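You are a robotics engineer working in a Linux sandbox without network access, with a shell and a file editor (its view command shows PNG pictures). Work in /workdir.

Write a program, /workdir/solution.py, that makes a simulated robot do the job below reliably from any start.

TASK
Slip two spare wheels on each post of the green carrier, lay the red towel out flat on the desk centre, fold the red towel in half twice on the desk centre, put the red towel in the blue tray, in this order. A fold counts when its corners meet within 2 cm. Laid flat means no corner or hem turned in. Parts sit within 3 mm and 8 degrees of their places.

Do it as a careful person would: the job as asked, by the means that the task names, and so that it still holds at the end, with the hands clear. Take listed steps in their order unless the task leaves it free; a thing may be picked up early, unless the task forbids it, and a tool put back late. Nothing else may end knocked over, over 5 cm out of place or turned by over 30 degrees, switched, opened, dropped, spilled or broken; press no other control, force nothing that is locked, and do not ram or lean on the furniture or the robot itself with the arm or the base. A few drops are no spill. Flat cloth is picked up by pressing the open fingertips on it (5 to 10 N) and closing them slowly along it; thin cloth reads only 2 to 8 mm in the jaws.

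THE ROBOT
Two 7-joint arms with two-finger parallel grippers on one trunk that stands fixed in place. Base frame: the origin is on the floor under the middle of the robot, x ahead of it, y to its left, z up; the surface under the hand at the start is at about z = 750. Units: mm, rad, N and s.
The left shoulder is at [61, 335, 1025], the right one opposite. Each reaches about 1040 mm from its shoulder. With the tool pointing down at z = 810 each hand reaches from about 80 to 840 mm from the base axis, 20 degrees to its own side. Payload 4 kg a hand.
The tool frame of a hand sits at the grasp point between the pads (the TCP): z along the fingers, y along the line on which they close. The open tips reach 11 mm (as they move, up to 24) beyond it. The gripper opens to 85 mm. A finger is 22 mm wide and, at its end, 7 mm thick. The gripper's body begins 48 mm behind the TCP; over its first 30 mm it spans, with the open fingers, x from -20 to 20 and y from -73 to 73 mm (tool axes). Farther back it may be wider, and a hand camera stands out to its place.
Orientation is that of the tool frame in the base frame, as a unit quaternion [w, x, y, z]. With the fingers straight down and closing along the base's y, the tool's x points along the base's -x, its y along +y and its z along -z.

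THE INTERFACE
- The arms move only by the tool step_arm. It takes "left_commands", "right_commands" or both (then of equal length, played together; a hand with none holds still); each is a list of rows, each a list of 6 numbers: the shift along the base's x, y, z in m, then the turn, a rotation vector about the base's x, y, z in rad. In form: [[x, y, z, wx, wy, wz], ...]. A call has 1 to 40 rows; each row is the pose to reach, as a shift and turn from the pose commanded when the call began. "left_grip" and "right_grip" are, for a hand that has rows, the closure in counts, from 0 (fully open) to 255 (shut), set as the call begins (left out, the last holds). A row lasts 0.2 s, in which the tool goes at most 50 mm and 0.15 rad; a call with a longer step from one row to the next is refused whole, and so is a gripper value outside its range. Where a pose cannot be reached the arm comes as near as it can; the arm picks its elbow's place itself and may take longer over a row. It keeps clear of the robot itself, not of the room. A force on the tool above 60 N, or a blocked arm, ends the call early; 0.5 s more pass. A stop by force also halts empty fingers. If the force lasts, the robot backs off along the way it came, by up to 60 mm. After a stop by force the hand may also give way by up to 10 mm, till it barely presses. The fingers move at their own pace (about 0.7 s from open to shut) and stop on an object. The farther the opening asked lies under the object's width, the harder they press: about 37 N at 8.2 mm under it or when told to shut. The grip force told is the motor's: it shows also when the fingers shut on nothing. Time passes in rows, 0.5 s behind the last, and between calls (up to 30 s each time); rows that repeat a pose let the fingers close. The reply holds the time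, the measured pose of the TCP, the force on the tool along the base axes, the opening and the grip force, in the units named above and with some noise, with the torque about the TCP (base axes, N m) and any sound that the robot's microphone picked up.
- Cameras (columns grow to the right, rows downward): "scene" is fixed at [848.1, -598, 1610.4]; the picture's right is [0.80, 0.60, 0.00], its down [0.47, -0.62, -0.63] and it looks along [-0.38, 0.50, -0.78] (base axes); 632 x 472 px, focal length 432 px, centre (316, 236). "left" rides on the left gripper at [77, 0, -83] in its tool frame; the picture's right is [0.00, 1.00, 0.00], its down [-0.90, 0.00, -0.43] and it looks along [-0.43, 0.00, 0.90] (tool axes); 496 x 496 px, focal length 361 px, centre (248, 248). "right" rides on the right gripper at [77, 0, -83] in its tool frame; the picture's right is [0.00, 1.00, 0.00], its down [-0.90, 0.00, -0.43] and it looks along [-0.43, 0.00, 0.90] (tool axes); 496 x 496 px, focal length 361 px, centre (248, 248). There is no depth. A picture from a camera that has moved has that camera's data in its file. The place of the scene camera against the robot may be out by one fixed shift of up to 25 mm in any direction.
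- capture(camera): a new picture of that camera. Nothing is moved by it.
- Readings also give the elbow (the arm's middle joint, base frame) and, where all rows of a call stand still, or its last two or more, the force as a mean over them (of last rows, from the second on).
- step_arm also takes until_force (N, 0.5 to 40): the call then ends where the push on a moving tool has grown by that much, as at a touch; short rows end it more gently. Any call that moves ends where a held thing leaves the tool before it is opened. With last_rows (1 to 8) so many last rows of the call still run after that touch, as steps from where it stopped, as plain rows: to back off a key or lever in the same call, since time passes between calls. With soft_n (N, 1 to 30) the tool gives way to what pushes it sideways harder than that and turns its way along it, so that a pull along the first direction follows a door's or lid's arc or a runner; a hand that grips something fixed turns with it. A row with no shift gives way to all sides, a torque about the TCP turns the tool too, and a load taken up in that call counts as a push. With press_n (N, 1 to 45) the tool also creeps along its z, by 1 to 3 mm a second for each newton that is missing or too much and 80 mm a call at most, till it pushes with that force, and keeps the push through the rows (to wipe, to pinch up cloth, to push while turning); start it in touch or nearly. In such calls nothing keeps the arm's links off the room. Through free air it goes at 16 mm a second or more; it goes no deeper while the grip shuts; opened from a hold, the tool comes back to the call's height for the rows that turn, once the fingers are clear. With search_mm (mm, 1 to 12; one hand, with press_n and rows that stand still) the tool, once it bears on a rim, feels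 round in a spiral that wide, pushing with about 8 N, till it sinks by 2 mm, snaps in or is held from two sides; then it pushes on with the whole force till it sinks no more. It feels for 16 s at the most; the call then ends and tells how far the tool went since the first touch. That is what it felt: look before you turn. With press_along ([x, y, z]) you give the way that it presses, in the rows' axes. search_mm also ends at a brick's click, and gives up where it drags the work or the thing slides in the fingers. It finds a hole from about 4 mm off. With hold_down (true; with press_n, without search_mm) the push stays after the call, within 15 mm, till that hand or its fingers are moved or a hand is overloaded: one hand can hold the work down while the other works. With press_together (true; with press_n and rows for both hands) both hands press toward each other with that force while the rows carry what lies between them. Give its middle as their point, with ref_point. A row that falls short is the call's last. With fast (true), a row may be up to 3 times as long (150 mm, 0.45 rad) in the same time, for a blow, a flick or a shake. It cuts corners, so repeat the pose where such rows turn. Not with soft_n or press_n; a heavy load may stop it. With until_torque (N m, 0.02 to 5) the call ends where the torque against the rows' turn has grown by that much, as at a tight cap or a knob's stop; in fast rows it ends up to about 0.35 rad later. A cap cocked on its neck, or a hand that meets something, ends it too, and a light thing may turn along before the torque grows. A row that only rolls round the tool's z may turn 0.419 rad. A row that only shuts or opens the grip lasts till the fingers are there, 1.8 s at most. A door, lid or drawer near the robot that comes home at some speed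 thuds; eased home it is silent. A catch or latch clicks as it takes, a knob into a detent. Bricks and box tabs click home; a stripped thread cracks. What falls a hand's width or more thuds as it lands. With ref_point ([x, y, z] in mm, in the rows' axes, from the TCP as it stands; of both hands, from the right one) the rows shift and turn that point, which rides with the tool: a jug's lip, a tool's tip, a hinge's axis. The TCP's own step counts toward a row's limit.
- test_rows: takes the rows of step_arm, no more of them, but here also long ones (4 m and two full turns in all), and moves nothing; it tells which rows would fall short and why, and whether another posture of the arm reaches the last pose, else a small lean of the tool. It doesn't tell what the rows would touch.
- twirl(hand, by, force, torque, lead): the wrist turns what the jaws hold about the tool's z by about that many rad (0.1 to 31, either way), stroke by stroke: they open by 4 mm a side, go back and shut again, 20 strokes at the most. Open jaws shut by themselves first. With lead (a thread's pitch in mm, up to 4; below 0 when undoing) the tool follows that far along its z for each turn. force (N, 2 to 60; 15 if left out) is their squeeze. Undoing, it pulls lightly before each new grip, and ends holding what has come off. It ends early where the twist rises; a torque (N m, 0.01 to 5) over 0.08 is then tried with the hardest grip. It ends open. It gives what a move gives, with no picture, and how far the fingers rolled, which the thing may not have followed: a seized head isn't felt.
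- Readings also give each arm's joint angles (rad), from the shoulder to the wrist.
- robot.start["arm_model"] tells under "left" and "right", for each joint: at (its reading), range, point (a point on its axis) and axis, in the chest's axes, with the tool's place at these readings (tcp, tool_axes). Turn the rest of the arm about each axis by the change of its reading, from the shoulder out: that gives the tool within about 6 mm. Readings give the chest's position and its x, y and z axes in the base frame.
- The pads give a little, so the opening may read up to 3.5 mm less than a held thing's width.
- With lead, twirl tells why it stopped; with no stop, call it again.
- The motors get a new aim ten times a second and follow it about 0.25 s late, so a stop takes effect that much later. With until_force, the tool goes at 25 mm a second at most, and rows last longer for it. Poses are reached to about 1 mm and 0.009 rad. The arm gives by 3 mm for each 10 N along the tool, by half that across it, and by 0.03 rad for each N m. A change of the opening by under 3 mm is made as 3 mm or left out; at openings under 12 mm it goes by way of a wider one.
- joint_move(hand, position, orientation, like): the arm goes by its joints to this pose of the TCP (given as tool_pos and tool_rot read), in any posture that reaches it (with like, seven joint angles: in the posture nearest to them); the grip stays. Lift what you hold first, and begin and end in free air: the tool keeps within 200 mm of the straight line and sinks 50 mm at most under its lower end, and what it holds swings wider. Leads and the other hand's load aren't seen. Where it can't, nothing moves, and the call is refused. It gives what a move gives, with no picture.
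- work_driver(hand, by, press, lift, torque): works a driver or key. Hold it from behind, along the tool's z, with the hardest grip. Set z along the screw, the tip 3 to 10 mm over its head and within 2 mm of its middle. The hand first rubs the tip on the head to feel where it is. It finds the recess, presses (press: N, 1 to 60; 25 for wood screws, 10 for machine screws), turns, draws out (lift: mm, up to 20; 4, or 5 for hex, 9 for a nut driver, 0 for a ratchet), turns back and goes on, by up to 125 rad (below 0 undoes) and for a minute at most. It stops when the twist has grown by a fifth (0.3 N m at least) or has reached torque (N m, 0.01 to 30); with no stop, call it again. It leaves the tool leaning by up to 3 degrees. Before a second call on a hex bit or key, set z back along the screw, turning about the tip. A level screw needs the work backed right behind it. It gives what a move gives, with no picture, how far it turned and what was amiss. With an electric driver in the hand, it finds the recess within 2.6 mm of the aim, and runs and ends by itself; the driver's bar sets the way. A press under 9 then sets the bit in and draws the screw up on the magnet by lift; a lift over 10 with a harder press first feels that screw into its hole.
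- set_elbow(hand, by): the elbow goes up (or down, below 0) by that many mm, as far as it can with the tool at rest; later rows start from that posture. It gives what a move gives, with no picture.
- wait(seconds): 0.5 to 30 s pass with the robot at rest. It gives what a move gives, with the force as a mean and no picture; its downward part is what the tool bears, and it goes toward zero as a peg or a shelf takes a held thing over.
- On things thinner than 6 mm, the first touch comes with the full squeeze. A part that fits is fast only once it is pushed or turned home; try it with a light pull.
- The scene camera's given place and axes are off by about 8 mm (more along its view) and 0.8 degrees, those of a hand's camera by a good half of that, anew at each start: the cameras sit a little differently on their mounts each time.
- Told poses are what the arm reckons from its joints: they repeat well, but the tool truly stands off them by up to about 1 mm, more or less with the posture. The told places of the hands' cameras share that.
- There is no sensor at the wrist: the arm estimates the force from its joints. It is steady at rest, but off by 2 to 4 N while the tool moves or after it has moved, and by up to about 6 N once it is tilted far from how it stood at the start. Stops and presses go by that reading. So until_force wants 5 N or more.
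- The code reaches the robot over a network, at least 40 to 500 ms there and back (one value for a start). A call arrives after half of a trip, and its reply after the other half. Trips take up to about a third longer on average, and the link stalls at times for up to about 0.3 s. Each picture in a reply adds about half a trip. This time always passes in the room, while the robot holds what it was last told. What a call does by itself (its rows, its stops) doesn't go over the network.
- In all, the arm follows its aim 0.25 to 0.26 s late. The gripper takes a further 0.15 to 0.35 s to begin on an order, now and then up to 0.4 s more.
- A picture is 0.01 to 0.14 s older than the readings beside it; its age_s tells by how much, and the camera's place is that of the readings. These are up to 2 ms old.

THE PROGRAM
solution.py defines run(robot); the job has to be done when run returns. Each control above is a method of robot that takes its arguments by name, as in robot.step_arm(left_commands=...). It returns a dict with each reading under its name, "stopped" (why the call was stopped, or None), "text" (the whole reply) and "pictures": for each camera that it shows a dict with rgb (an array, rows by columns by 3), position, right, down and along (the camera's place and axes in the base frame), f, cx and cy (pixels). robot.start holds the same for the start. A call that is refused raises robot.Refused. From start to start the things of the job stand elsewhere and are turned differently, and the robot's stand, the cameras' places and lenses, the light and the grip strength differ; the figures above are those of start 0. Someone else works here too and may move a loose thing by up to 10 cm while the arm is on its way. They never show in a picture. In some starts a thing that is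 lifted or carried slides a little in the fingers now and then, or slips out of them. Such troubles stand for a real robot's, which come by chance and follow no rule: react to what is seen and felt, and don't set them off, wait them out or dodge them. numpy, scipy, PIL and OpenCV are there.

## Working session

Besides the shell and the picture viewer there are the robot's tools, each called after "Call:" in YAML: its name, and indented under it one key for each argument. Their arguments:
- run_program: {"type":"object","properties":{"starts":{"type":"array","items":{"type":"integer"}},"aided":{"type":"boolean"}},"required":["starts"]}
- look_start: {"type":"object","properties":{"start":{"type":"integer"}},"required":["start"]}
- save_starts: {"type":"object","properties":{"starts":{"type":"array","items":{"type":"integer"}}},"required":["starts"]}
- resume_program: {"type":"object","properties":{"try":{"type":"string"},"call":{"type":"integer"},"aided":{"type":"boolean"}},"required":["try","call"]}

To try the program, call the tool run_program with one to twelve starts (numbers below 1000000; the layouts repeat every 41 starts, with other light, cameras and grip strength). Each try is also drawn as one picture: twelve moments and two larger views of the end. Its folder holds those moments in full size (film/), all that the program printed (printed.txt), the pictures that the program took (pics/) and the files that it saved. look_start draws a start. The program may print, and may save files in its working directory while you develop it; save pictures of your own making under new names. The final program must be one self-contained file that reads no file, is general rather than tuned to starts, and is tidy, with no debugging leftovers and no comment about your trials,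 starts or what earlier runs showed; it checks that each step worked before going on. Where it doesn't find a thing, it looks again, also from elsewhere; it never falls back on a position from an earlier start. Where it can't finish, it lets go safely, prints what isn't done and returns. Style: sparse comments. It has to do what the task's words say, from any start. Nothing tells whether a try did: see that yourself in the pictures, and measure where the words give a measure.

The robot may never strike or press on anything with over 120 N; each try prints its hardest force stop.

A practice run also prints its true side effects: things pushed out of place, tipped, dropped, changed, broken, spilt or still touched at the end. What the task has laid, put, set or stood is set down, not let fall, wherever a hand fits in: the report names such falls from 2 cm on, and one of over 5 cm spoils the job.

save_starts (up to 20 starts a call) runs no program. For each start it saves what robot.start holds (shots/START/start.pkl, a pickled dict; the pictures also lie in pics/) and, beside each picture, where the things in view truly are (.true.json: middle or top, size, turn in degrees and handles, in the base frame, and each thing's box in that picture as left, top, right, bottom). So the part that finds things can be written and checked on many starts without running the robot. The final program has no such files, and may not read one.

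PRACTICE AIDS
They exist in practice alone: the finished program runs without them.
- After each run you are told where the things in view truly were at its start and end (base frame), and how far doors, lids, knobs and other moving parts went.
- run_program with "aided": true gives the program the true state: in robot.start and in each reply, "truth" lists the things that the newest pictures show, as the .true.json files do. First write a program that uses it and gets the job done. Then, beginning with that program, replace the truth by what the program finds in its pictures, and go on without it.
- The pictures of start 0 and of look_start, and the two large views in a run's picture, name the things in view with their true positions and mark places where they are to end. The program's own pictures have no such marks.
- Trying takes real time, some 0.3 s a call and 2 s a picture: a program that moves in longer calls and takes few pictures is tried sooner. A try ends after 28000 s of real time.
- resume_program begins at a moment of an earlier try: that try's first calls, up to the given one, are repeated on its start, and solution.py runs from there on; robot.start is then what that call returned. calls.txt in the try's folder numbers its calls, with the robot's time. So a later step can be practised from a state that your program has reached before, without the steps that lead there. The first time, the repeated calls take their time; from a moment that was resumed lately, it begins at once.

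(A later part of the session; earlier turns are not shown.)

View /workdir/v/a.png

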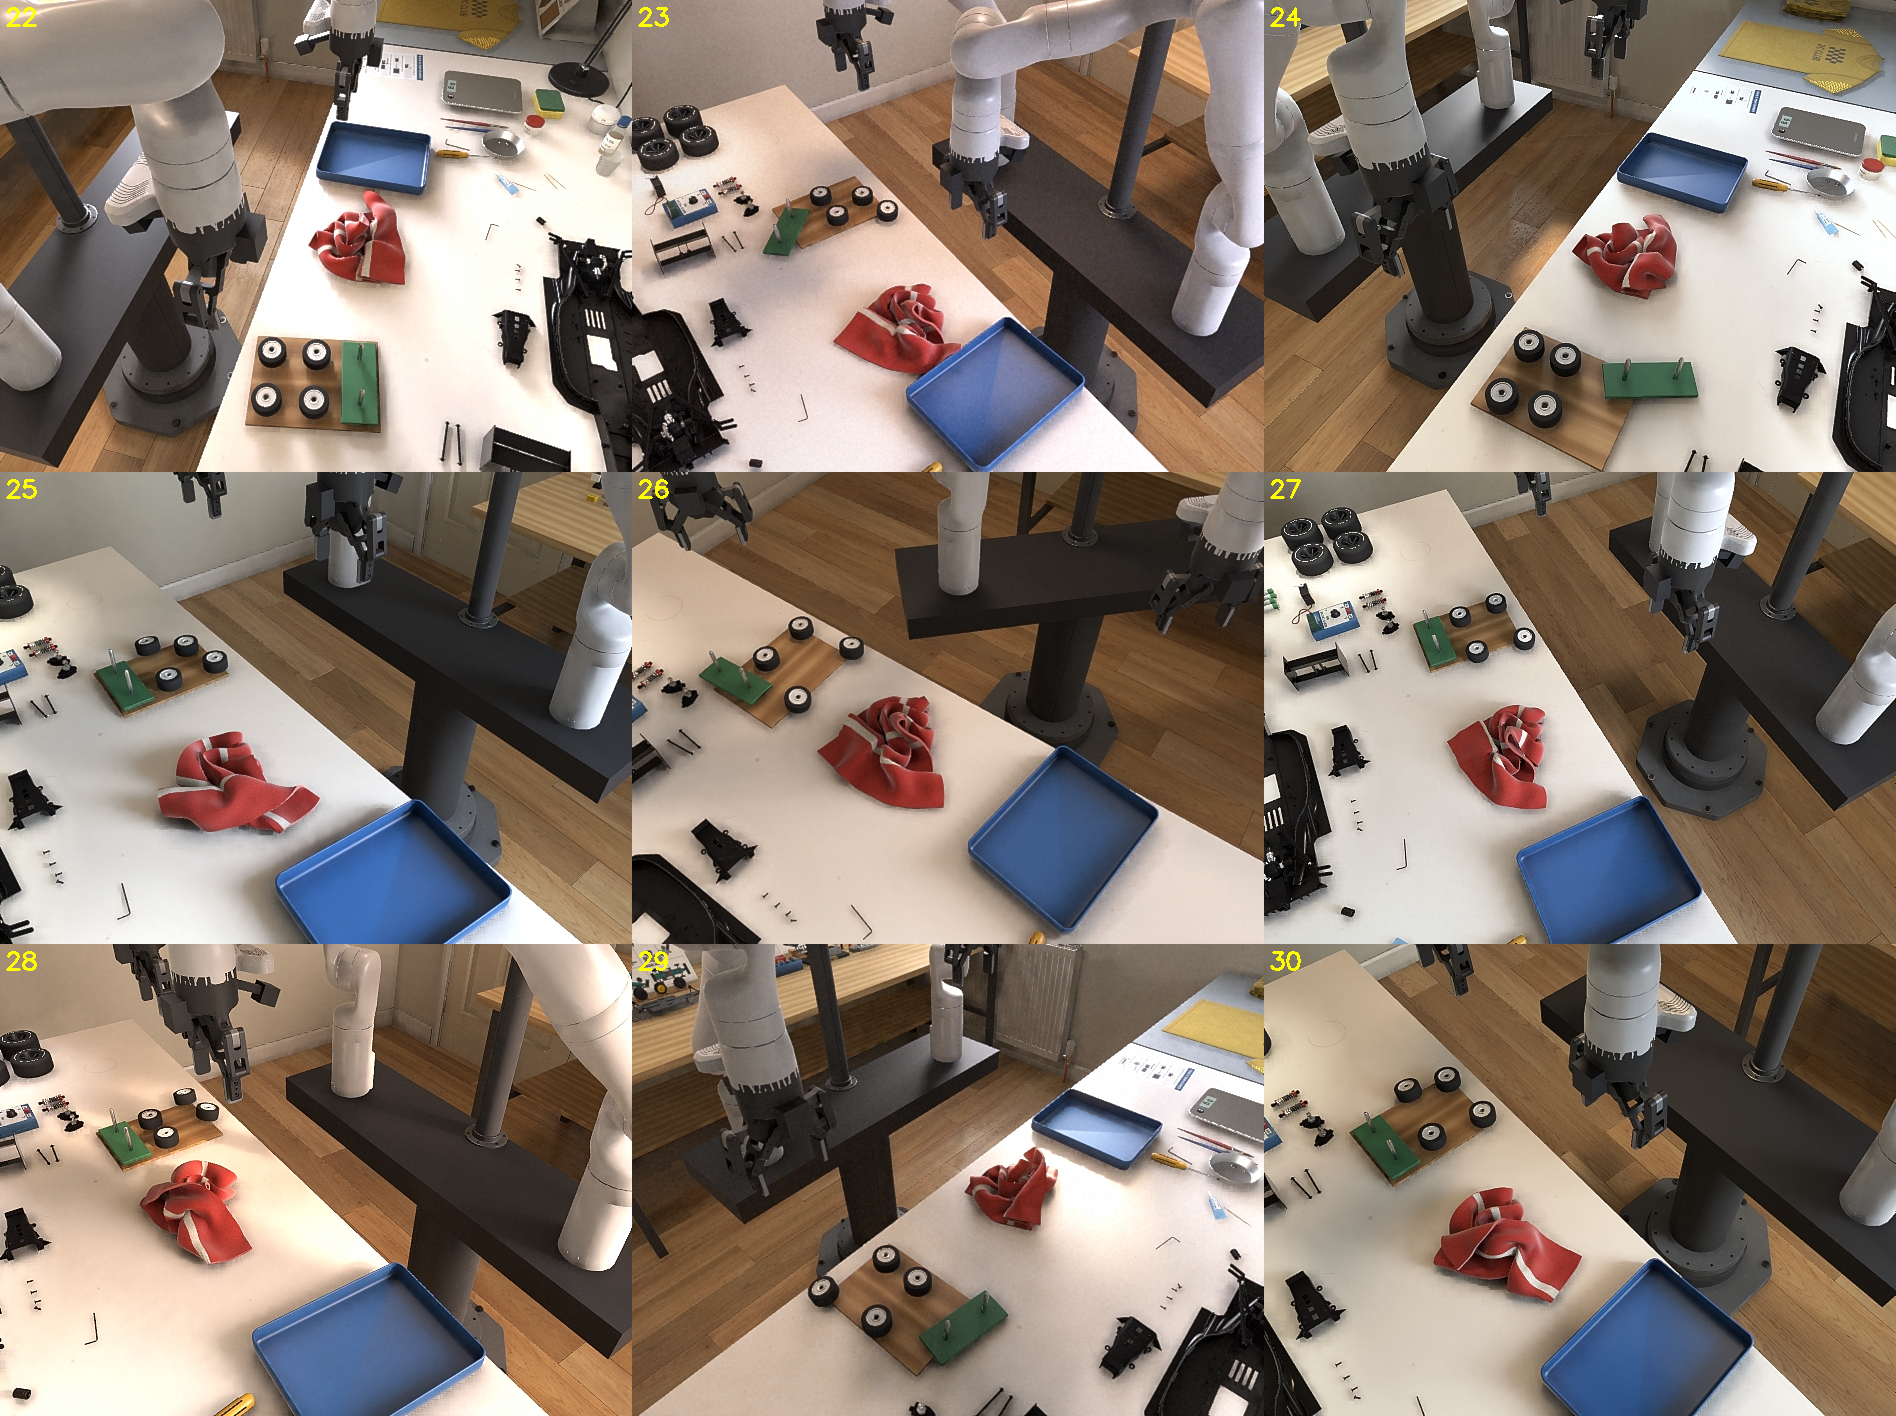

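View /workdir/v/b.png

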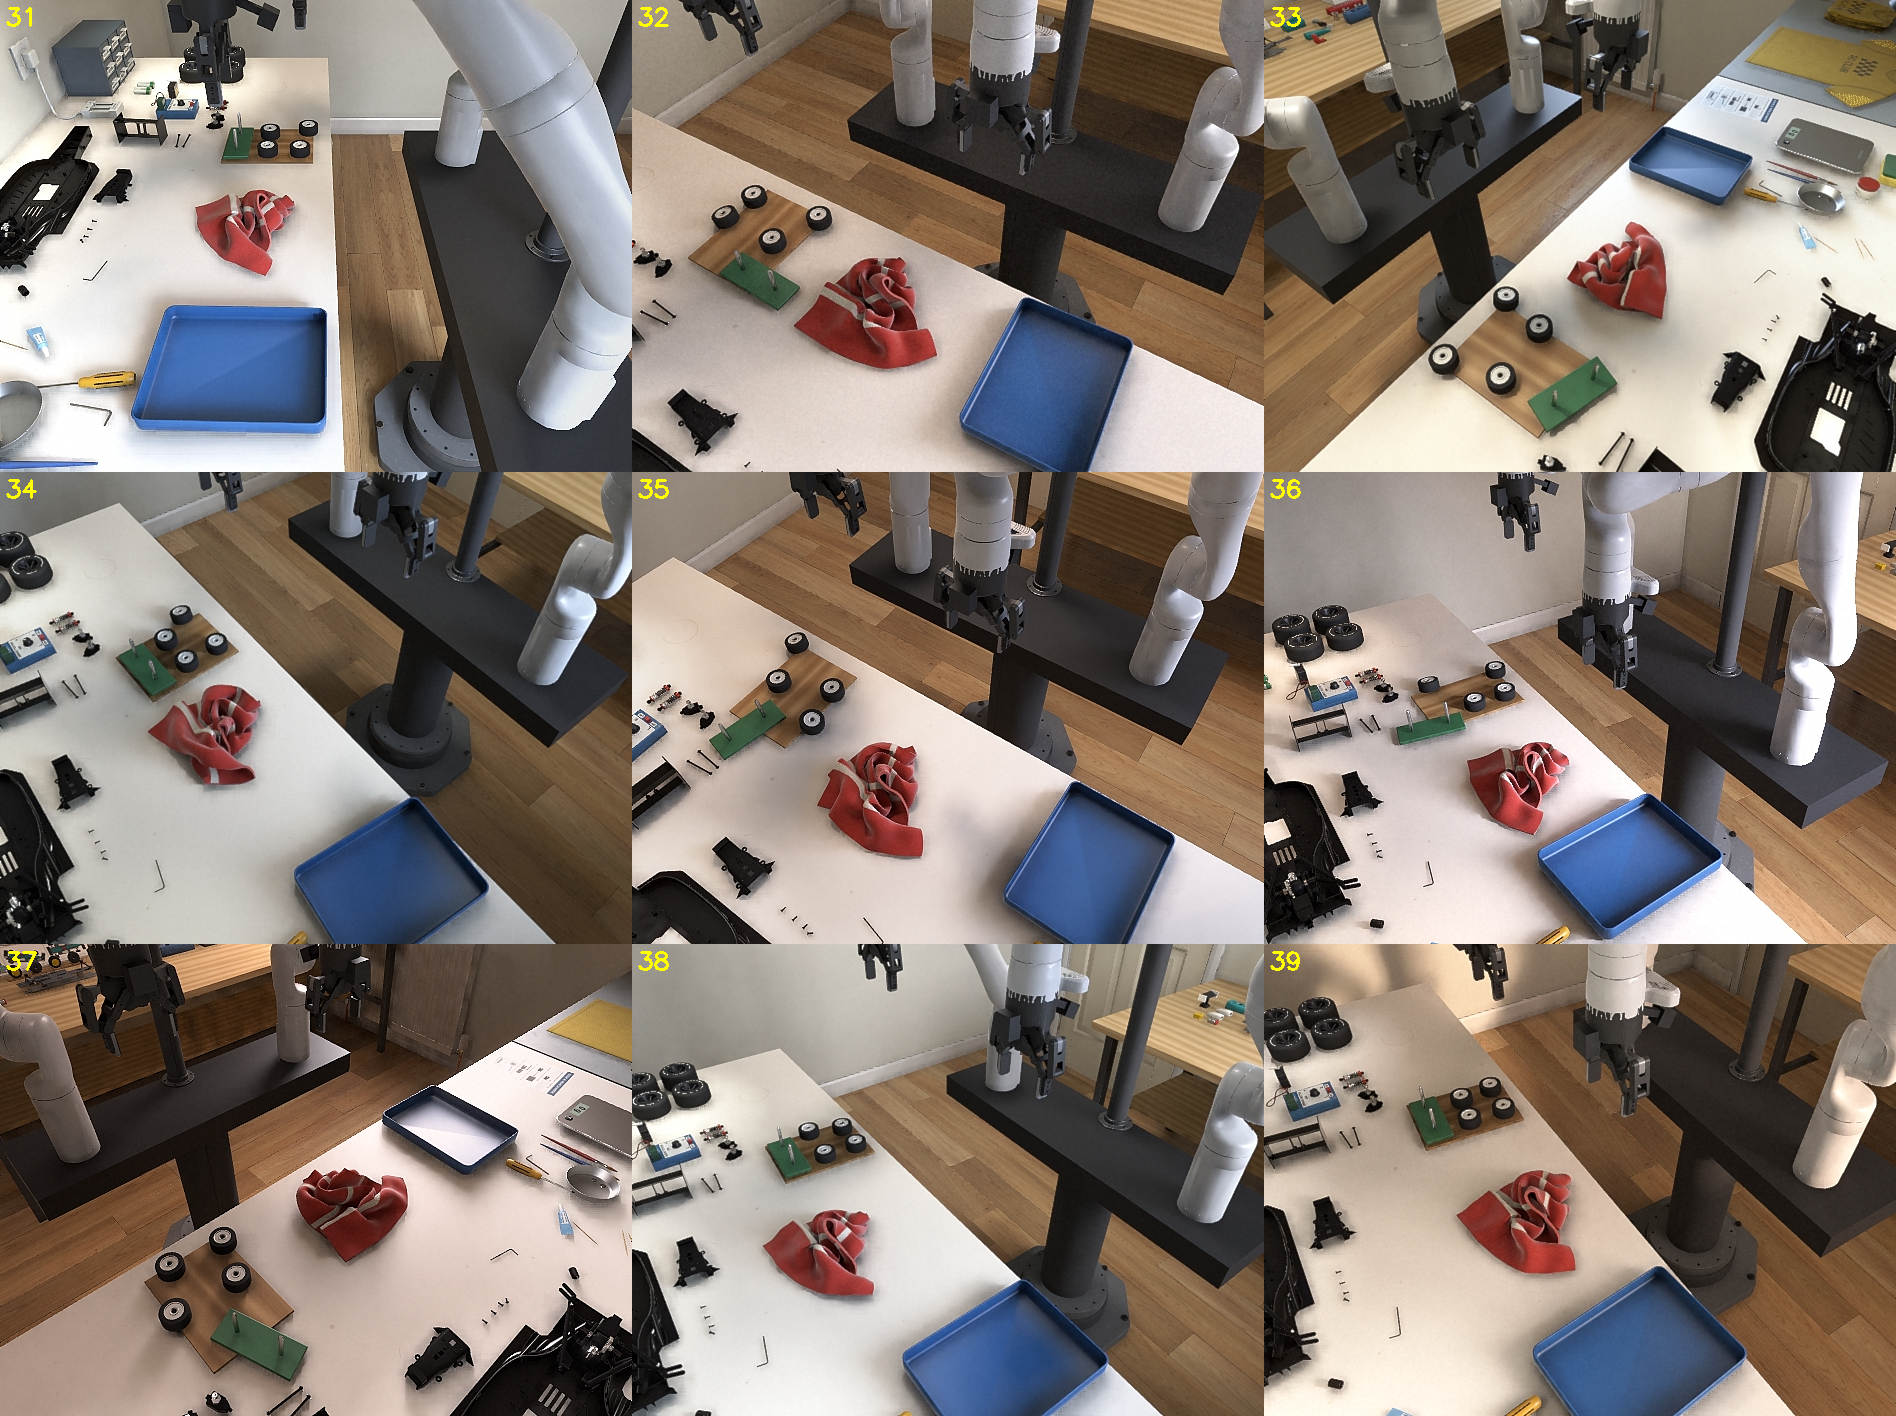

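```bash
cd /workdir; cat > dev/base0.py <<'E'
import time, pickle
import numpy as np, cv2
from scipy.spatial.transform import Rotation as Rot
def down(yaw=0.,):
    return Rot.from_euler('z',yaw)*Rot.from_quat([0,1,0,0])
class B:
    def __init__(s,robot):
        s.r=robot; s.last=dict(robot.start); s.n=0
    def take(s,o):
        s.last.update(o); return o
    def pos(s,h): return np.array(s.last[h+'_tool_pos'],float)
    def rot(s,h):
        q=s.last[h+'_tool_rot']; return Rot.from_quat([q[1],q[2],q[3],q[0]])
    def move(s,goals,step=40.,grip={},hold=0,**kw):
        n=1
        D={}
        for h,(p,R) in goals.items():
            d=np.zeros(3) if p is None else np.array(p,float)-s.pos(h)
            w=np.zeros(3) if R is None else (R*s.rot(h).inv()).as_rotvec()
            D[h]=(d,w); n=max(n,int(np.ceil(np.linalg.norm(d)/step)),int(np.ceil(np.linalg.norm(w)/.14)))
        n=min(n,40-hold)
        a={}
        for h,(d,w) in D.items():
            rows=[[*(d*k/n/1000),*(w*k/n)] for k in range(1,n+1)]
            a[h+'_commands']=[[float(x) for x in r] for r in rows+[rows[-1]]*hold]
            if h in grip: a[h+'_grip']=int(grip[h])
        t=time.time()
        o=s.take(s.r.step_arm(**a,**kw))
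        print('move %.1fs clk %.1f'%(time.time()-t,o['clock']),o['stopped'],*[(h,o[h+'_tool_pos'],o[h+'_ft_force'],o[h+'_width']) for h in goals],list(o.get('pictures',{})))
        return o
    def cap(s,c):
        t=time.time(); o=s.take(s.r.capture(camera=c)); print('cap %.1fs'%(time.time()-t),c,list(o['pictures'])); return o['pictures'][c]
    def towel(s):
        for t in s.last.get('truth',[]):
            if t['name']=='red towel': return t
E
cat > dev/e1.py <<'E'
def run(robot):
    b=B(robot)
    print(robot.start['truth'] if not isinstance(robot.start['truth'],list) else robot.start['truth'][:2])
    o=b.move({'right':([540,-447,900],down())}); print(o['text']); print(o.keys())
    b.cap('right'); print(b.last['text'])
    b.move({'right':([580,-447,850],down())}); b.cap('right')
    b.move({'right':([487,-320,840],down())}); b.cap('right')
    b.move({'right':([487,-320,790],down())}); b.cap('right')
    b.move({'right':([487,-320,900],down())})
    b.move({'left':([610,-50,830],down(0))}); b.cap('left')
    o=b.move({'left':([610,-50,755],down(0))},until_force=6.,grip={'left':120}); print(o['text']);b.cap('left')
    o=b.move({'left':(None,None)},press_n=7.,hold=4); print(o['text'])
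    o=b.move({'left':(None,None)},press_n=7.,hold=6,grip={'left':255}); print(o['text']);b.cap('left')
    b.move({'left':([560,-50,1250],down(0))}); b.cap('left'); b.cap('scene'); print(b.towel())
    print(robot.test_rows(left_commands=[[.3,0,-.4,0,0,0]])['text'])
E
cat dev/base0.py dev/e1.py > solution.py
```

```text
(no output)
```

Call:
run_program:
  starts: [0]
  aided: true

```text
start 0: the program ran to its end; ended at 29 s after 20 calls; force stops 0; side effects: pit towel is still touched; picture: runs/004_start0/film.png
truly, at the start (base frame, mm): green wheel carrier middle [576.0, -447.0, 787.0], turned -88.0 degrees; white-rimmed spare wheel middle [487.0, -320.0, 768.0], turned 13.0 degrees; white-rimmed spare wheel middle [413.0, -393.0, 768.0], turned -94.0 degrees; white-rimmed spare wheel middle [582.0, -302.0, 768.0], turned 36.0 degrees; white-rimmed spare wheel middle [408.0, -278.0, 767.0], turned -23.0 degrees; red towel middle [536.0, -26.0, 774.0], its own corners [[529.0, 13.0, 753.0], [453.0, -100.0, 753.0], [625.0, -52.0, 755.0], [516.0, 122.0, 770.0]], 23% lying open; desk centre top [565.0, -40.0, 750.0], turned -90.0 degrees; pit tray top [493.0, 338.0, 754.0], turned -92.0 degrees; small plywood board middle [506.0, -365.0, 753.0], turned -90.0 degrees; wheel nut middle [665.0, -465.0, 780.0], turned -70.0 degrees; wheel nut middle [665.0, -510.0, 780.0], turned -120.0 degrees; hub carrier middle [668.0, -464.0, 766.0], turned -70.0 degrees; hub carrier middle [667.0, -512.0, 766.0], turned -120.0 degrees; model shock absorber middle [666.0, -565.0, 757.0], turned -90.0 degrees; shock absorber rod middle [692.0, -565.0, 757.0], slid to -0.0 (shut 0.0, open 11.0); model shock absorber middle [666.0, -600.0, 757.0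], turned -90.0 degrees
truly, at the end (base frame, mm): green wheel carrier middle [576.0, -447.0, 787.0], turned -88.0 degrees; white-rimmed spare wheel middle [487.0, -320.0, 768.0], turned 13.0 degrees; white-rimmed spare wheel middle [413.0, -393.0, 768.0], turned -94.0 degrees; white-rimmed spare wheel middle [582.0, -302.0, 768.0], turned 36.0 degrees; white-rimmed spare wheel middle [408.0, -278.0, 767.0], turned -23.0 degrees; red towel middle [550.0, -36.0, 917.0], its own corners [[537.0, -35.0, 753.0], [617.0, -57.0, 801.0], [601.0, -49.0, 1063.0], [583.0, 7.0, 868.0]], 11% lying open; desk centre top [565.0, -40.0, 750.0], turned -90.0 degrees; pit tray top [493.0, 338.0, 754.0], turned -92.0 degrees; small plywood board middle [506.0, -365.0, 753.0], turned -90.0 degrees; hub carrier middle [668.0, -464.0, 766.0], turned -70.0 degrees; drive shaft middle [728.0, -390.0, 753.0], turned -94.0 degrees; hub carrier middle [667.0, -512.0, 766.0], turned -120.0 degrees; drive shaft middle [750.0, -390.0, 753.0], turned -84.0 degrees; model rear wing middle [840.0, -400.0, 781.0], turned -6.0 degrees; gearbox cover middle [838.0, -182.0, 761.0], turned 176.0 degrees; 2 mm black hex key middle [800.0, 75.0, 751.0], turned -102.0 degrees
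truly, parts that move: shock absorber rod slides from 0 (shut) to 11 (open) mm: -0 at the start, -0 to -0 on the way, -0 at the end; tester switch slides from 0 (shut) to 10 (open) mm: 0 at the start, 0 to 0 on the way, 0 at the end; right suspension arm turns from 0 (shut) to 22 (open) degrees: -0 at the start, -0 to -0 on the way, -0 at the end
 ['left']
move 4.2s clk 19.5 None ('left', [610.7, -50.0, 778.7], [-0.5, -0.4, 6.9], 45.6) []
clock: 19.5
left_tool_pos: [610.7, -50.0, 778.7]
left_tool_rot: [0.003, 0.001, 1.0, -0.005]
left_ft_force: [-0.5, -0.4, 6.9]
left_mean force: [0.37, -1.13, 5.54]
left_moment: [-0.1, -0.17, 0.17]
left_width: 45.6
left_gripper_force: 1.1
left_joint angles: [0.464, 1.147, -0.394, 0.853, 0.38, 1.189, 2.365]
left_elbow: [405.1, 163.9, 1200.0]
right_tool_pos: [487.1, -320.2, 900.3]
right_tool_rot: [0.001, -0.003, 1.0, 0.0]
right_ft_force: [0.0, -0.7, 0.6]
right_mean force: [-0.21, -0.6, 0.49]
right_moment: [0.11, -0.05, -0.01]
right_width: 85.2
right_gripper_force: 0.1
right_joint angles: [0.663, 0.585, 0.965, 1.82, -0.555, 1.035, -2.615]
right_elbow: [251.2, -191.1, 1373.0]
left joints allow a turn about the tool's z of: [0.873, -5.934]
chest position: [-0.3, -0.2, 1024.7]
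chest axes: [[1.0, 0.0, 0.0001], [0.0, 1.0, 0.0], [-0.0001, 0.0, 1.0]]
move 12.6s clk 23.4 None ('left', [610.2, -50.9, 781.3], [0.0, -2.5, 6.6], 4.4) []
clock: 23.4
left_tool_pos: [610.2, -50.9, 781.3]
left_tool_rot: [0.002, 0.003, 1.0, -0.002]
left_ft_force: [0.0, -2.5, 6.6]
left_mean force: [0.13, -1.7, 7.05]
left_moment: [0.3, -0.03, -0.07]
left_width: 4.4
left_gripper_force: 37.0
left_joint angles: [0.469, 1.148, -0.393, 0.841, 0.382, 1.204, 2.367]
left_elbow: [404.1, 162.0, 1200.0]
right_tool_pos: [487.1, -320.2, 900.3]
right_tool_rot: [0.001, -0.003, 1.0, 0.0]
right_ft_force: [-0.2, -0.7, 0.4]
right_mean force: [-0.21, -0.56, 0.55]
right_moment: [0.09, -0.07, -0.02]
right_width: 85.2
right_gripper_force: 0.0
right_joint angles: [0.663, 0.585, 0.965, 1.82, -0.555, 1.035, -2.615]
right_elbow: [251.2, -191.1, 1373.0]
left joints allow a turn about the tool's z of: [0.873, -5.934]
chest position: [-0.3, -0.2, 1024.7]
chest axes: [[1.0, 0.0, 0.0001], [0.0, 1.0, 0.0], [-0.0001, 0.0, 1.0]]
cap 1.8s left ['left']
move 10.8s clk 27.5 None ('left', [577.4, -49.3, 1078.9], [0.6, 0.5, 0.9], 4.4) []
cap 1.8s left ['left']
cap 2.6s scene ['scene']
{'name': 'red towel', 'centre': [550.0, -37.0, 917.0], 'corners': [[618.0, -60.0, 817.0], [583.0, 5.0, 867.0], [479.0, -44.0, 762.0], [504.0, -99.0, 792.0]], 'top_z': 1077.0, 'own_corners': [[537.0, -35.0, 753.0], [617.0, -59.0, 801.0], [601.0, -49.0, 1063.0], [583.0, 5.0, 867.0]], 'lies_open': 0.11}
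left hand would fall short: row 1 (row 1: joint 4 at its end (1 is at the shoulder); short by 438.0 mm and 0.0 rad; no clear posture reaches the last pose from here)
```

```bash
cd /workdir; ls runs/004_start0 runs/004_start0/*/; head -60 runs/004_start0/printed.txt | cut -c1-600; cat runs/004_start0/calls.txt | cut -c1-200
```

```text
runs/004_start0:
calls.txt
film
film.png
pics
printed.txt
solution.py

runs/004_start0/film/:
00_0s.png
01_6s.png
02_6s.png
03_13s.png
04_13s.png
05_19s.png
06_19s.png
07_27s.png
08_27s.png
09_28s.png
10_28s.png
11_29s.png

runs/004_start0/pics/:
000_left.json
000_left.png
000_right.json
000_right.png
000_scene.json
000_scene.png
002_right.json
002_right.png
004_right.json
004_right.png
007_right.json
007_right.png
009_right.json
009_right.png
013_left.json
013_left.png
015_left.json
015_left.png
019_left.json
019_left.png
022_left.json
022_left.png
023_scene.json
023_scene.png
[{'name': 'green wheel carrier', 'centre': [576.0, -447.0, 787.0], 'size': [144.0, 60.0, 66.0], 'yaw': -88.0, 'tilt': 3, 'foot_top_z': [750.0, 824.0]}, {'name': 'white-rimmed spare wheel', 'centre': [487.0, -320.0, 768.0], 'size': [50.0, 50.0, 24.0], 'yaw': 13.0, 'tilt': 0, 'foot_top_z': [756.0, 780.0]}]
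move 1.2s clk 1.7 None ('right', [540.3, -446.9, 900.0], [-1.4, 0.3, 0.3], 85.2) []
clock: 1.7
left_tool_pos: [537.6, 77.0, 1027.9]
left_tool_rot: [-0.001, 0.0, 1.0, 0.001]
left_ft_force: [-0.2, -3.4, 0.2]
left_moment: [0.45, -0.03, 0.0]
left_width: 85.2
left_gripper_force: 0.0
left_joint angles: [0.251, 0.621, -0.468, 1.108, 0.269, 1.47, 2.473]
left_elbow: [296.9, 276.0, 1367.9]
right_tool_pos: [540.3, -446.9, 900.0]
right_tool_rot: [0.0, 0.0, 1.0, 0.0]
right_ft_force: [-1.4, 0.3, 0.3]
right_moment: [0.0, -0.29, 0.18]
right_width: 85.2
right_gripper_force: 0.1
right_joint angles: [0.295, 0.705, 0.906, 1.585, -0.593, 1.147, -2.396]
right_elbow: [327.2, -257.0, 1342.0]
right joints allow a turn about the tool's z of: [1.047, -6.283]
chest position: [-0.2, -0.2, 1024.7]
chest axes: [[1.0, 0.0, 0.0], [0.0, 1.0, 0.0], [0.0, 0.0, 1.0]]
dict_keys(['stopped', 'text', 'clock', 'left_tool_pos', 'left_tool_rot', 'left_ft_force', 'left_moment', 'left_width', 'left_gripper_force', 'left_joint angles', 'left_elbow', 'right_tool_pos', 'right_tool_rot', 'right_ft_force', 'right_moment', 'right_width', 'right_gripper_force', 'right_joint angles', 'right_elbow', "right joints allow a turn about the tool's z of", 'chest position', 'chest axes', 'truth', 'pictures'])
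cap 0.8s right ['right']
taken
move 1.1s clk 3.8 None ('right', [579.4, -446.7, 849.5], [-1.8, 1.2, 1.6], 85.2) []
cap 0.8s right ['right']
move 1.4s clk 6.3 None ('right', [487.6, -320.4, 840.7], [-0.5, -0.4, 0.4], 85.2) []
cap 1.0s right ['right']
move 1.0s clk 8.2 None ('right', [486.1, -320.0, 789.6], [0.5, 0.4, 1.5], 85.2) []
cap 0.8s right ['right']
move 1.2s clk 10.5 None ('right', [487.4, -320.3, 900.3], [-1.2, 0.1, 0.3], 85.2) []
move 1.4s clk 12.9 None ('left', [610.7, -50.7, 830.5], [-1.1, -2.3, 0.2], 85.2) []
cap 1.0s left ['left']
move 5.7s clk 16.9 stopped in row 2 (left hand): the force on the tool changed by as much as was asked; the commanded pose now lies on the row's line, as far along as the tool got ('left', [610.6, -50.1, 779.9], [-1.6, -0.2, 4.4], 45.6) []
clock: 16.9
left_tool_pos: [610.6, -50.1, 779.9]
left_tool_rot: [0.002, 0.0, 1.0, -0.004]
left_ft_force: [-1.6, -0.2, 4.4]
left_moment: [-0.04, -0.45, 0.1]
left_width: 45.6
left_gripper_force: 0.2
left_joint angles: [0.466, 1.147, -0.393, 0.846, 0.38, 1.197, 2.365]
left_elbow: [403.8, 162.9, 1200.0]
right_tool_pos: [487.2, -320.1, 900.2]
right_tool_rot: [0.0, -0.003, 1.0, 0.0]
right_ft_force: [-0.2, -0.6, 0.3]
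right_moment: [0.08, -0.06, -0.02]
right_width: 85.2
right_gripper_force: 0.1
right_joint angles: [0.663, 0.585, 0.965, 1.82, -0.555, 1.035, -2.615]
right_elbow: [251.2, -191.1, 1373.0]
left joints allow a turn about the tool's z of: [0.873, -5.934]
chest position: [-0.2, -0.2, 1024.7]
chest axes: [[1.0, 0.0, 0.0], [0.0, 1.0, 0.0], [0.0, 0.0, 1.0]]
stopped in row 2 (left hand): the force on the tool changed by as much as was asked; the commanded pose now lies on the row's line, as far along as the tool got
cap 1.4s left ['left']
move 4.2s clk 19.5 None ('left', [610.7, -50.0, 778.7], [-0.5, -0.4, 6.9], 45.6) []
clock: 19.5
left_tool_pos: [610.7, -50.0, 778.7]
1 1.7 s step_arm
2 2.0 s capture
3 3.8 s step_arm
4 4.2 s capture
5 6.3 s step_arm
6 6.7 s capture
7 8.2 s step_arm
8 8.6 s capture
9 10.5 s step_arm
10 12.9 s step_arm
11 13.2 s capture
12 16.9 s step_arm
13 17.3 s capture
14 19.5 s step_arm
15 23.4 s step_arm
16 23.8 s capture
17 27.5 s step_arm
18 27.8 s capture
19 28.4 s capture
20 29.0 s test_rows
```

View /workdir/runs/004_start0/film.png

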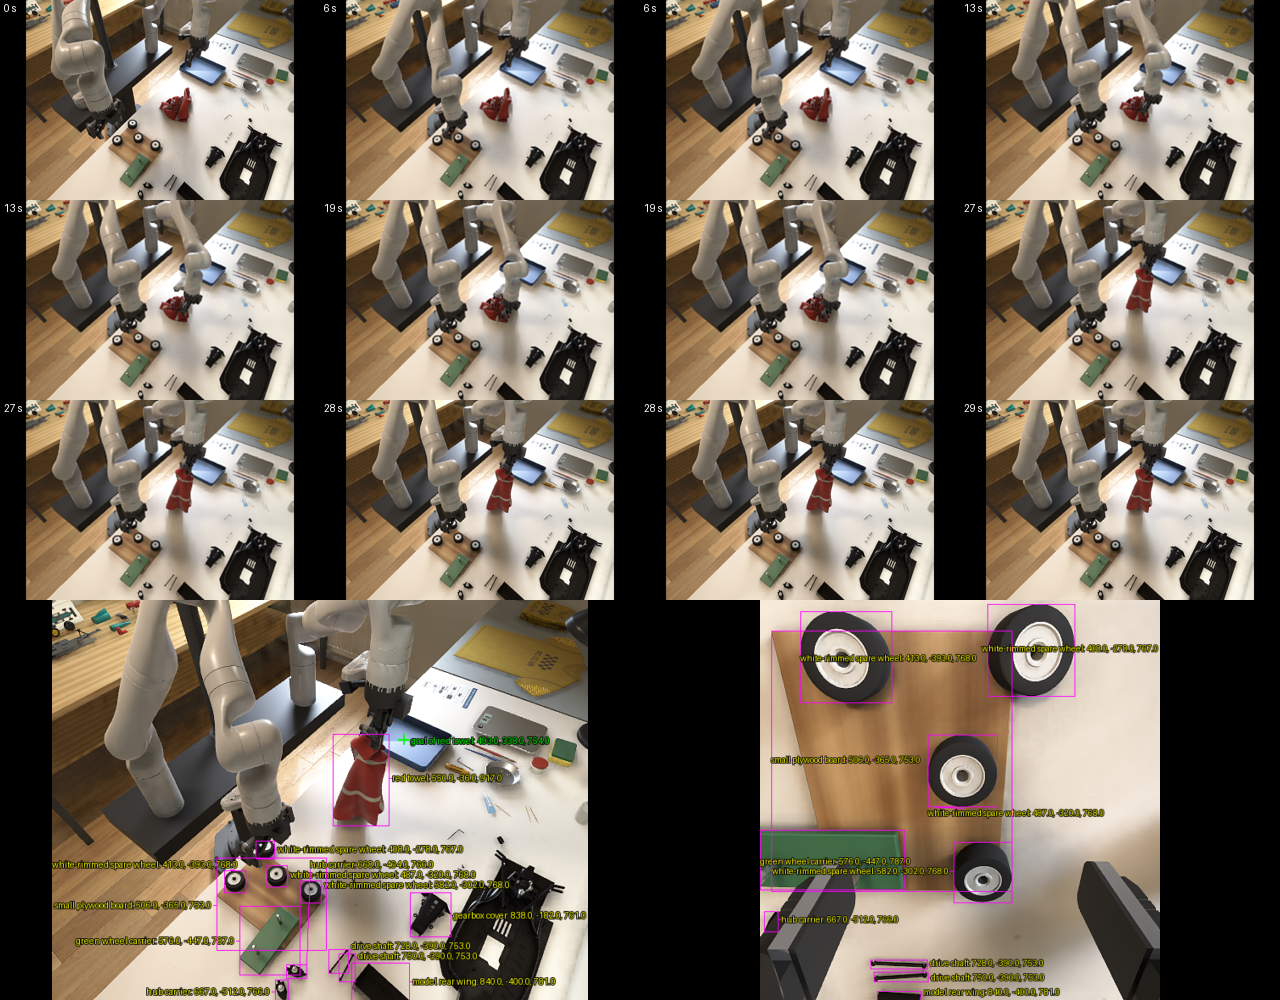

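```bash
cd /workdir; cat > dev/m.py <<'E'
import sys,cv2,numpy as np,glob,os
# m.py out cols scale files...
out,cols,sc=sys.argv[1],int(sys.argv[2]),float(sys.argv[3])
ims=[]
for f in sys.argv[4:]:
    im=cv2.imread(f); im=cv2.resize(im,None,fx=sc,fy=sc,interpolation=cv2.INTER_AREA if sc<1 else cv2.INTER_CUBIC)
    cv2.putText(im,os.path.basename(f)[:-4],(3,14),0,0.5,(0,0,0),3); cv2.putText(im,os.path.basename(f)[:-4],(3,14),0,0.5,(0,255,255),1); ims.append(im)
H=max(i.shape[0] for i in ims); W=max(i.shape[1] for i in ims)
ims=[cv2.copyMakeBorder(i,0,H-i.shape[0],0,W-i.shape[1],0) for i in ims]
while len(ims)%cols: ims.append(ims[0]*0)
cv2.imwrite(out,np.vstack([np.hstack(ims[i:i+cols]) for i in range(0,len(ims),cols)]))
E
P=runs/004_start0/pics; python3 dev/m.py v/a.png 3 1.2 $P/002_right.png $P/004_right.png $P/007_right.png $P/009_right.png $P/013_left.png $P/015_left.png $P/019_left.png $P/022_left.png $P/023_scene.png
```

```text
(no output)
```

View /workdir/v/a.png

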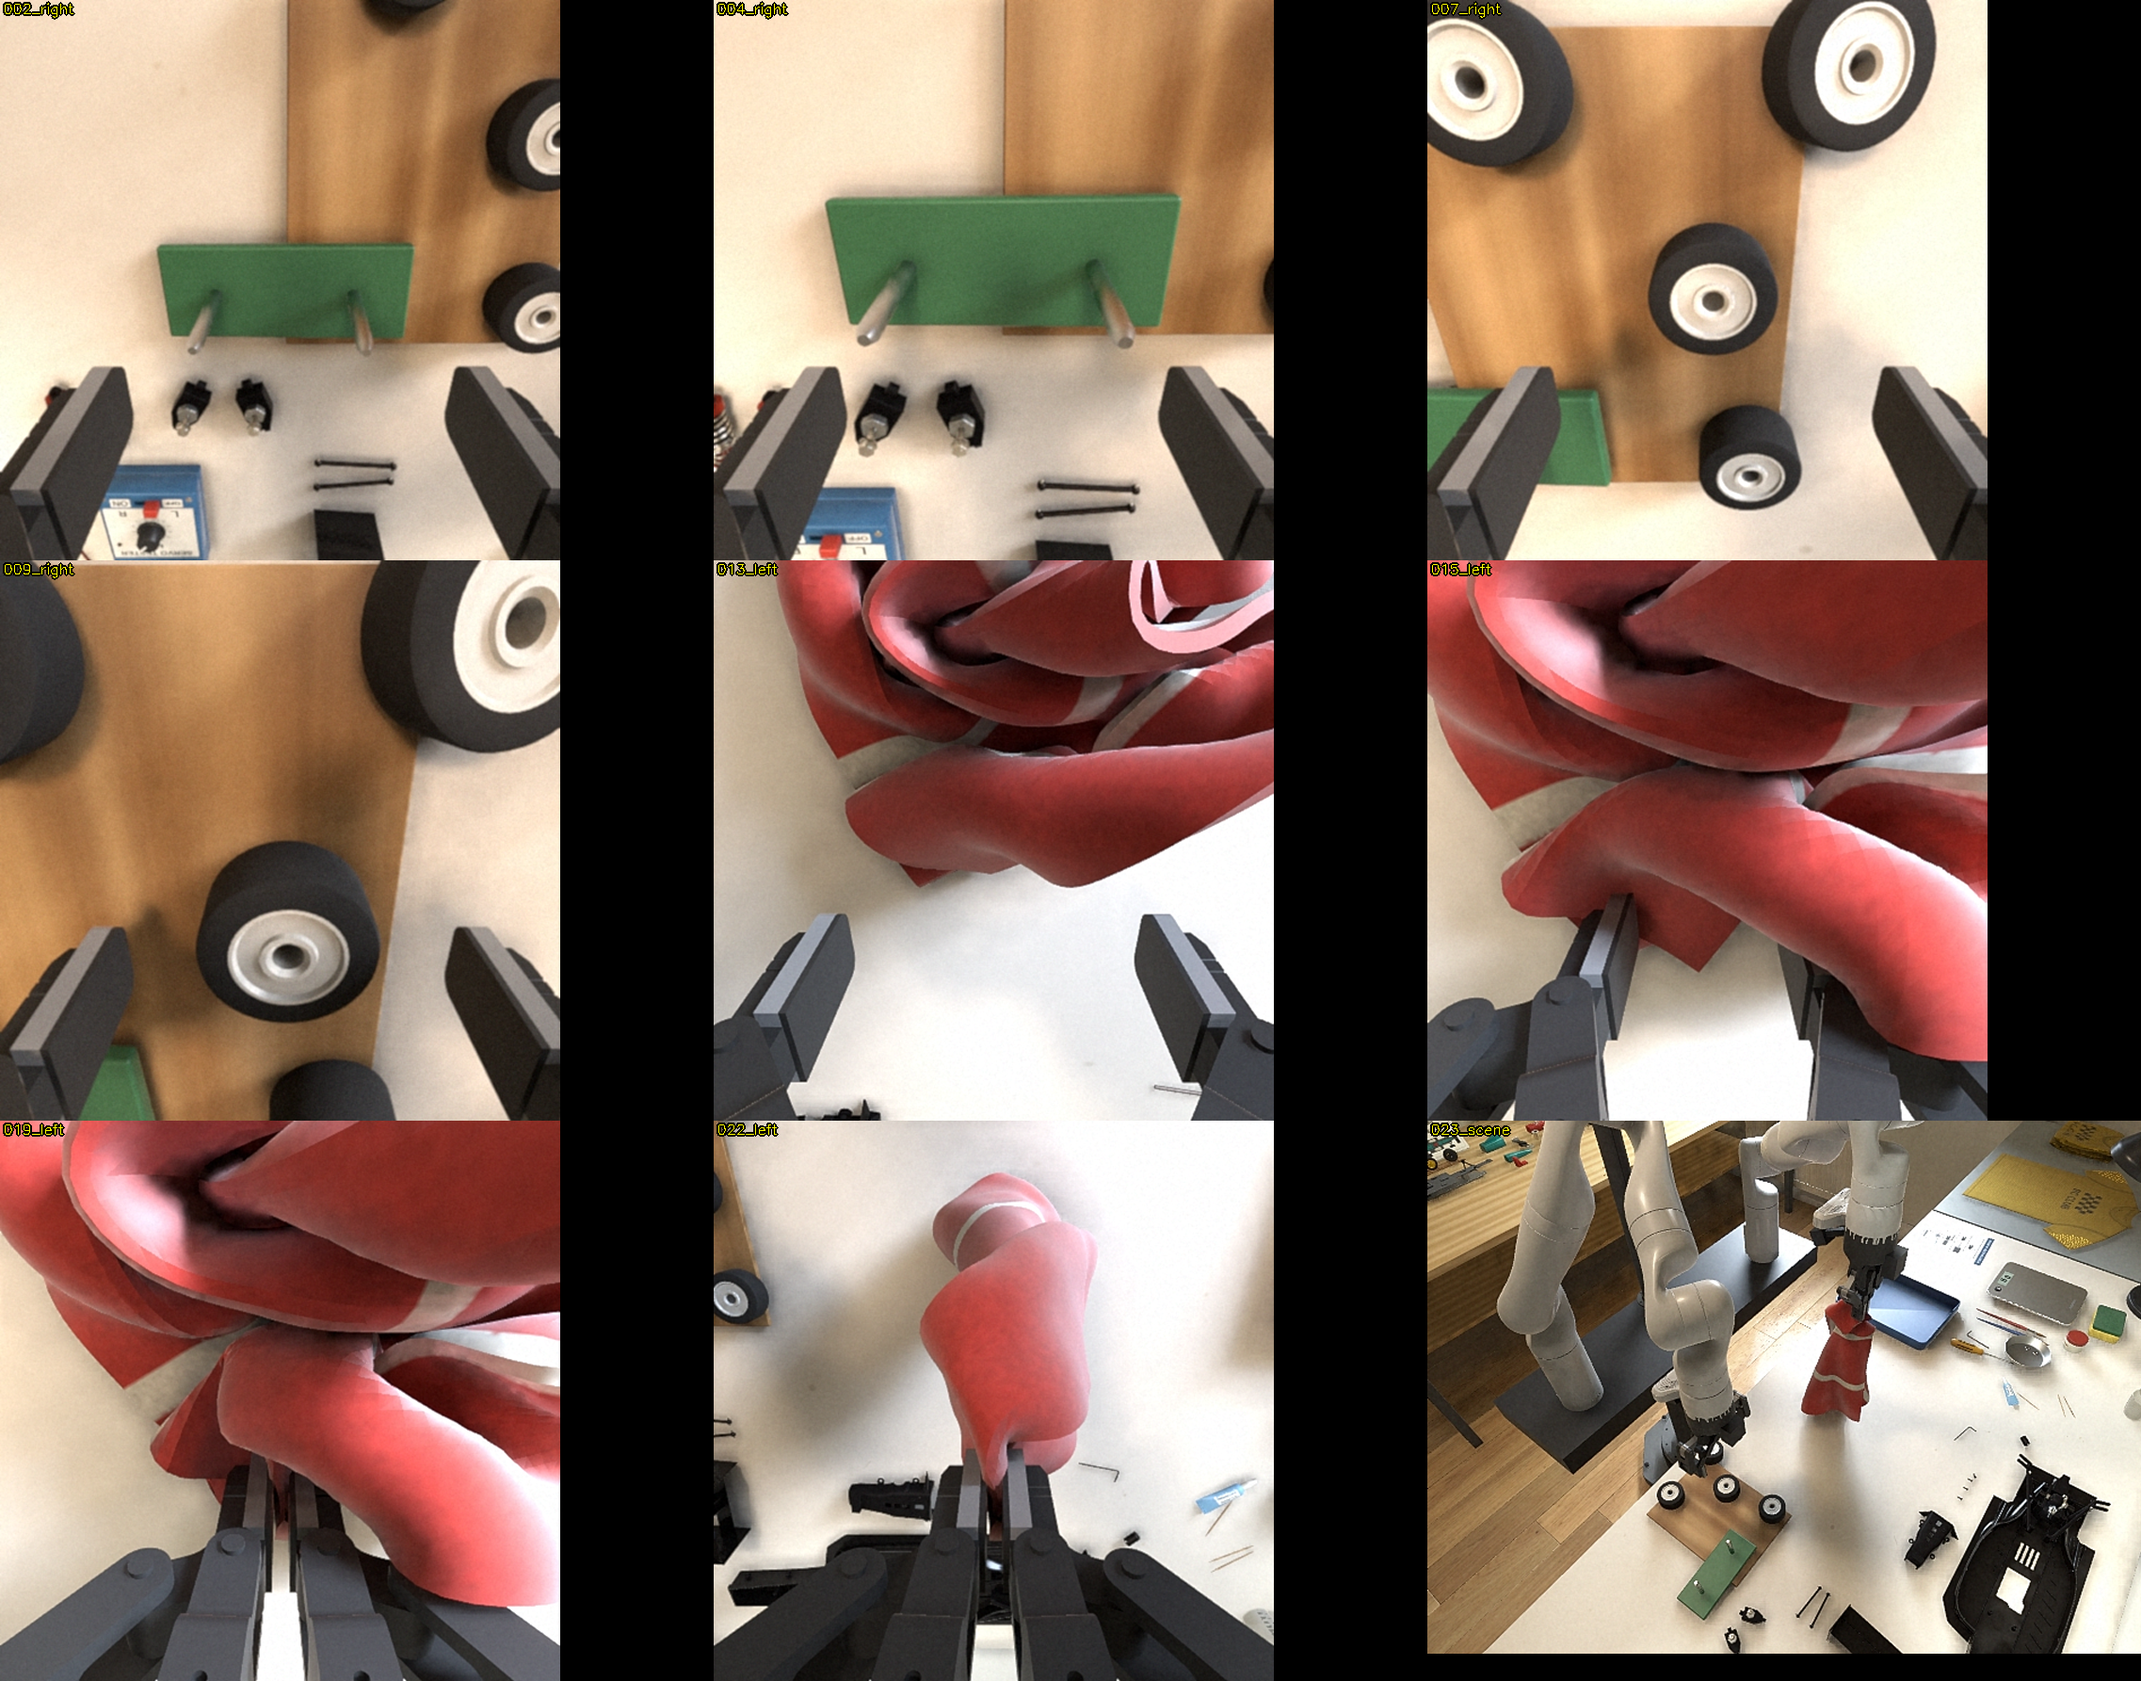

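```bash
cd /workdir; cat > dev/base1.py <<'E'
import time, pickle
import numpy as np, cv2
from scipy.spatial.transform import Rotation as Rot, Slerp
np.set_printoptions(precision=1,suppress=True,linewidth=200)
Z=np.array([0,0,1.])
def v3(p,z): return np.array([p[0],p[1],z],float)
def unit(v): v=np.asarray(v,float); return v/np.linalg.norm(v)
def down(yaw=0.,tilt=0.,roll=0.):
    "yaw in deg: 0 has the camera on the robot's side; tilt>0 points the fingers away from the camera side"
    return Rot.from_euler('z',yaw,degrees=True)*Rot.from_euler('y',-tilt,degrees=True)*Rot.from_euler('x',roll,degrees=True)*Rot.from_quat([0,1,0,0])
def counts(w): return int(np.clip(round(np.interp(w,[0,45.6,85.2],[228,120,0])),0,255)) if w>0 else 255
class B:
    def __init__(s,robot):
        s.r=robot; s.last=dict(robot.start); s.cmd={}
        for h in ('left','right'): s.sync(h)
    def sync(s,h): s.cmd[h]=(s.pos(h),s.rot(h))
    def take(s,o):
        s.last.update(o); return o
    def pos(s,h): return np.array(s.last[h+'_tool_pos'],float)
    def rot(s,h):
        q=s.last[h+'_tool_rot']; return Rot.from_quat([q[1],q[2],q[3],q[0]])
    def path(s,ways,step=40.,turn=.14,grip={},hold=0,**kw):
        "ways: hand -> list of (pos, rot); the lists are of equal length"
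        rows={h:[] for h in ways}; at={h:s.cmd[h] for h in ways}
        for i in range(len(next(iter(ways.values())))):
            D={}; n=1
            for h in ways:
                p,R=ways[h][i]; p0,R0=at[h]
                d=np.zeros(3) if p is None else np.array(p,float)-p0
                w=np.zeros(3) if R is None else (R*R0.inv()).as_rotvec()
                D[h]=(d,w); n=max(n,int(np.ceil(np.linalg.norm(d)/step-1e-6)),int(np.ceil(np.linalg.norm(w)/turn-1e-6)))
            for h,(d,w) in D.items():
                p0,R0=at[h]
                rows[h]+=[(p0+d*k/n,Rot.from_rotvec(w*k/n)*R0) for k in range(1,n+1)]; at[h]=rows[h][-1]
        for h in ways: rows[h]+=[rows[h][-1]]*hold
        while len(rows[h]):
            a={}; n=min(40,len(rows[h]))
            for g in ways:
                p0,R0=s.cmd[g]
                while max(np.linalg.norm((R*R0.inv()).as_rotvec()) for p,R in rows[g][:n])>2.9: n-=1
            for g in ways:
                p0,R0=s.cmd[g]
                a[g+'_commands']=[[*map(float,(p-p0)/1000),*map(float,(R*R0.inv()).as_rotvec())] for p,R in rows[g][:n]]
                if g in grip: a[g+'_grip']=counts(grip[g])
                s.cmd[g]=rows[g][n-1]; rows[g]=rows[g][n:]
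            t=time.time()
            o=s.take(s.r.step_arm(**a,**kw))
            err=max(np.linalg.norm(s.pos(g)-s.cmd[g][0]) for g in ways)
            print('move %.0fs clk %.1f err %.1f'%(time.time()-t,o['clock'],err),(o['stopped'] or '')[:110],*[(g[0],o[g+'_tool_pos'],o[g+'_ft_force'],o[g+'_width']) for g in ways])
            if o['stopped'] or 'press_n' in kw or err>6:
                for g in ways: s.sync(g)
                if o['stopped']: break
        return o
    def move(s,goals,**kw): return s.path({h:[g] for h,g in goals.items()},**kw)
    def grip(s,g,**kw): return s.move({h:(None,None) for h in g},grip=g,**kw)
    def jm(s,h,p,R,**kw):
        q=R.as_quat(); o=s.take(s.r.joint_move(hand=h,position=list(map(float,p)),orientation=[float(q[i]) for i in (3,0,1,2)],**kw)); s.sync(h)
        print('jm',h,o[h+'_tool_pos'],o[h+'_joint angles'],o['stopped']); return o
    def cap(s,c):
        o=s.take(s.r.capture(camera=c)); return o['pictures'][c]
    def towel(s,c='scene'):
        s.cap(c)
        for t in s.last.get('truth',[]):
            if t['name']=='red towel':
                C=np.array(t['own_corners']); print('TOWEL',t['own_corners'],'open',t['lies_open'],'top',t['top_z'],'sides',np.linalg.norm(C-np.roll(C,-1,0),axis=1),{k:v for k,v in t.items() if k not in('own_corners','lies_open','top_z','name','box','corners')}); return C
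def tip(w): return np.interp(w,[0,20,45,65,85],[24,23.5,21,17,11])
def pinch(b,G,w=36,force=7.,z=750):
    "G: hand -> (xy, R)"
    def tcp(p,R,zz): return v3(p,zz)-R.apply(Z)*tip(w)
    b.move({h:(tcp(p,R,z+90),R) for h,(p,R) in G.items()},grip={h:w for h in G})
    b.move({h:(tcp(p,R,z+10),R) for h,(p,R) in G.items()})
    b.move({h:(None,None) for h in G},press_n=force,hold=4,press_along=[0,0,-1])
    b.move({h:(None,None) for h in G},press_n=force,hold=5,press_along=[0,0,-1],grip={h:0 for h in G})
E
cat > dev/e2.py <<'E'
def run(robot):
    b=B(robot)
    C=b.towel()
    e=unit((C[3]-C[2])[:2]); n=np.array([-e[1],e[0]])
    print(e,n)
    pr=C[2][:2]+e*22+n*15; pl=C[3][:2]-e*22+n*15
    yaw=np.degrees(np.arctan2(e[1],e[0]))-90
    pinch(b,{'left':(pl,down(yaw,0)),'right':(pr,down(yaw,10))})
    b.cap('left'); b.cap('right')
    b.move({h:(b.pos(h)+[0,0,100],None) for h in('left','right')})
    b.towel()
    b.move({'left':([600,80,1100],down(0,20)),'right':([600,-160,1100],down(0,20))},step=30)
    b.towel(); b.cap('left'); b.cap('right')
    for k in range(3):
        b.move({'left':([600,90+10*k,1100],None),'right':([600,-170-10*k,1100],None)},hold=2)
        b.towel()
E
cat dev/base1.py dev/e2.py > solution.py
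```

```text
(no output)
```

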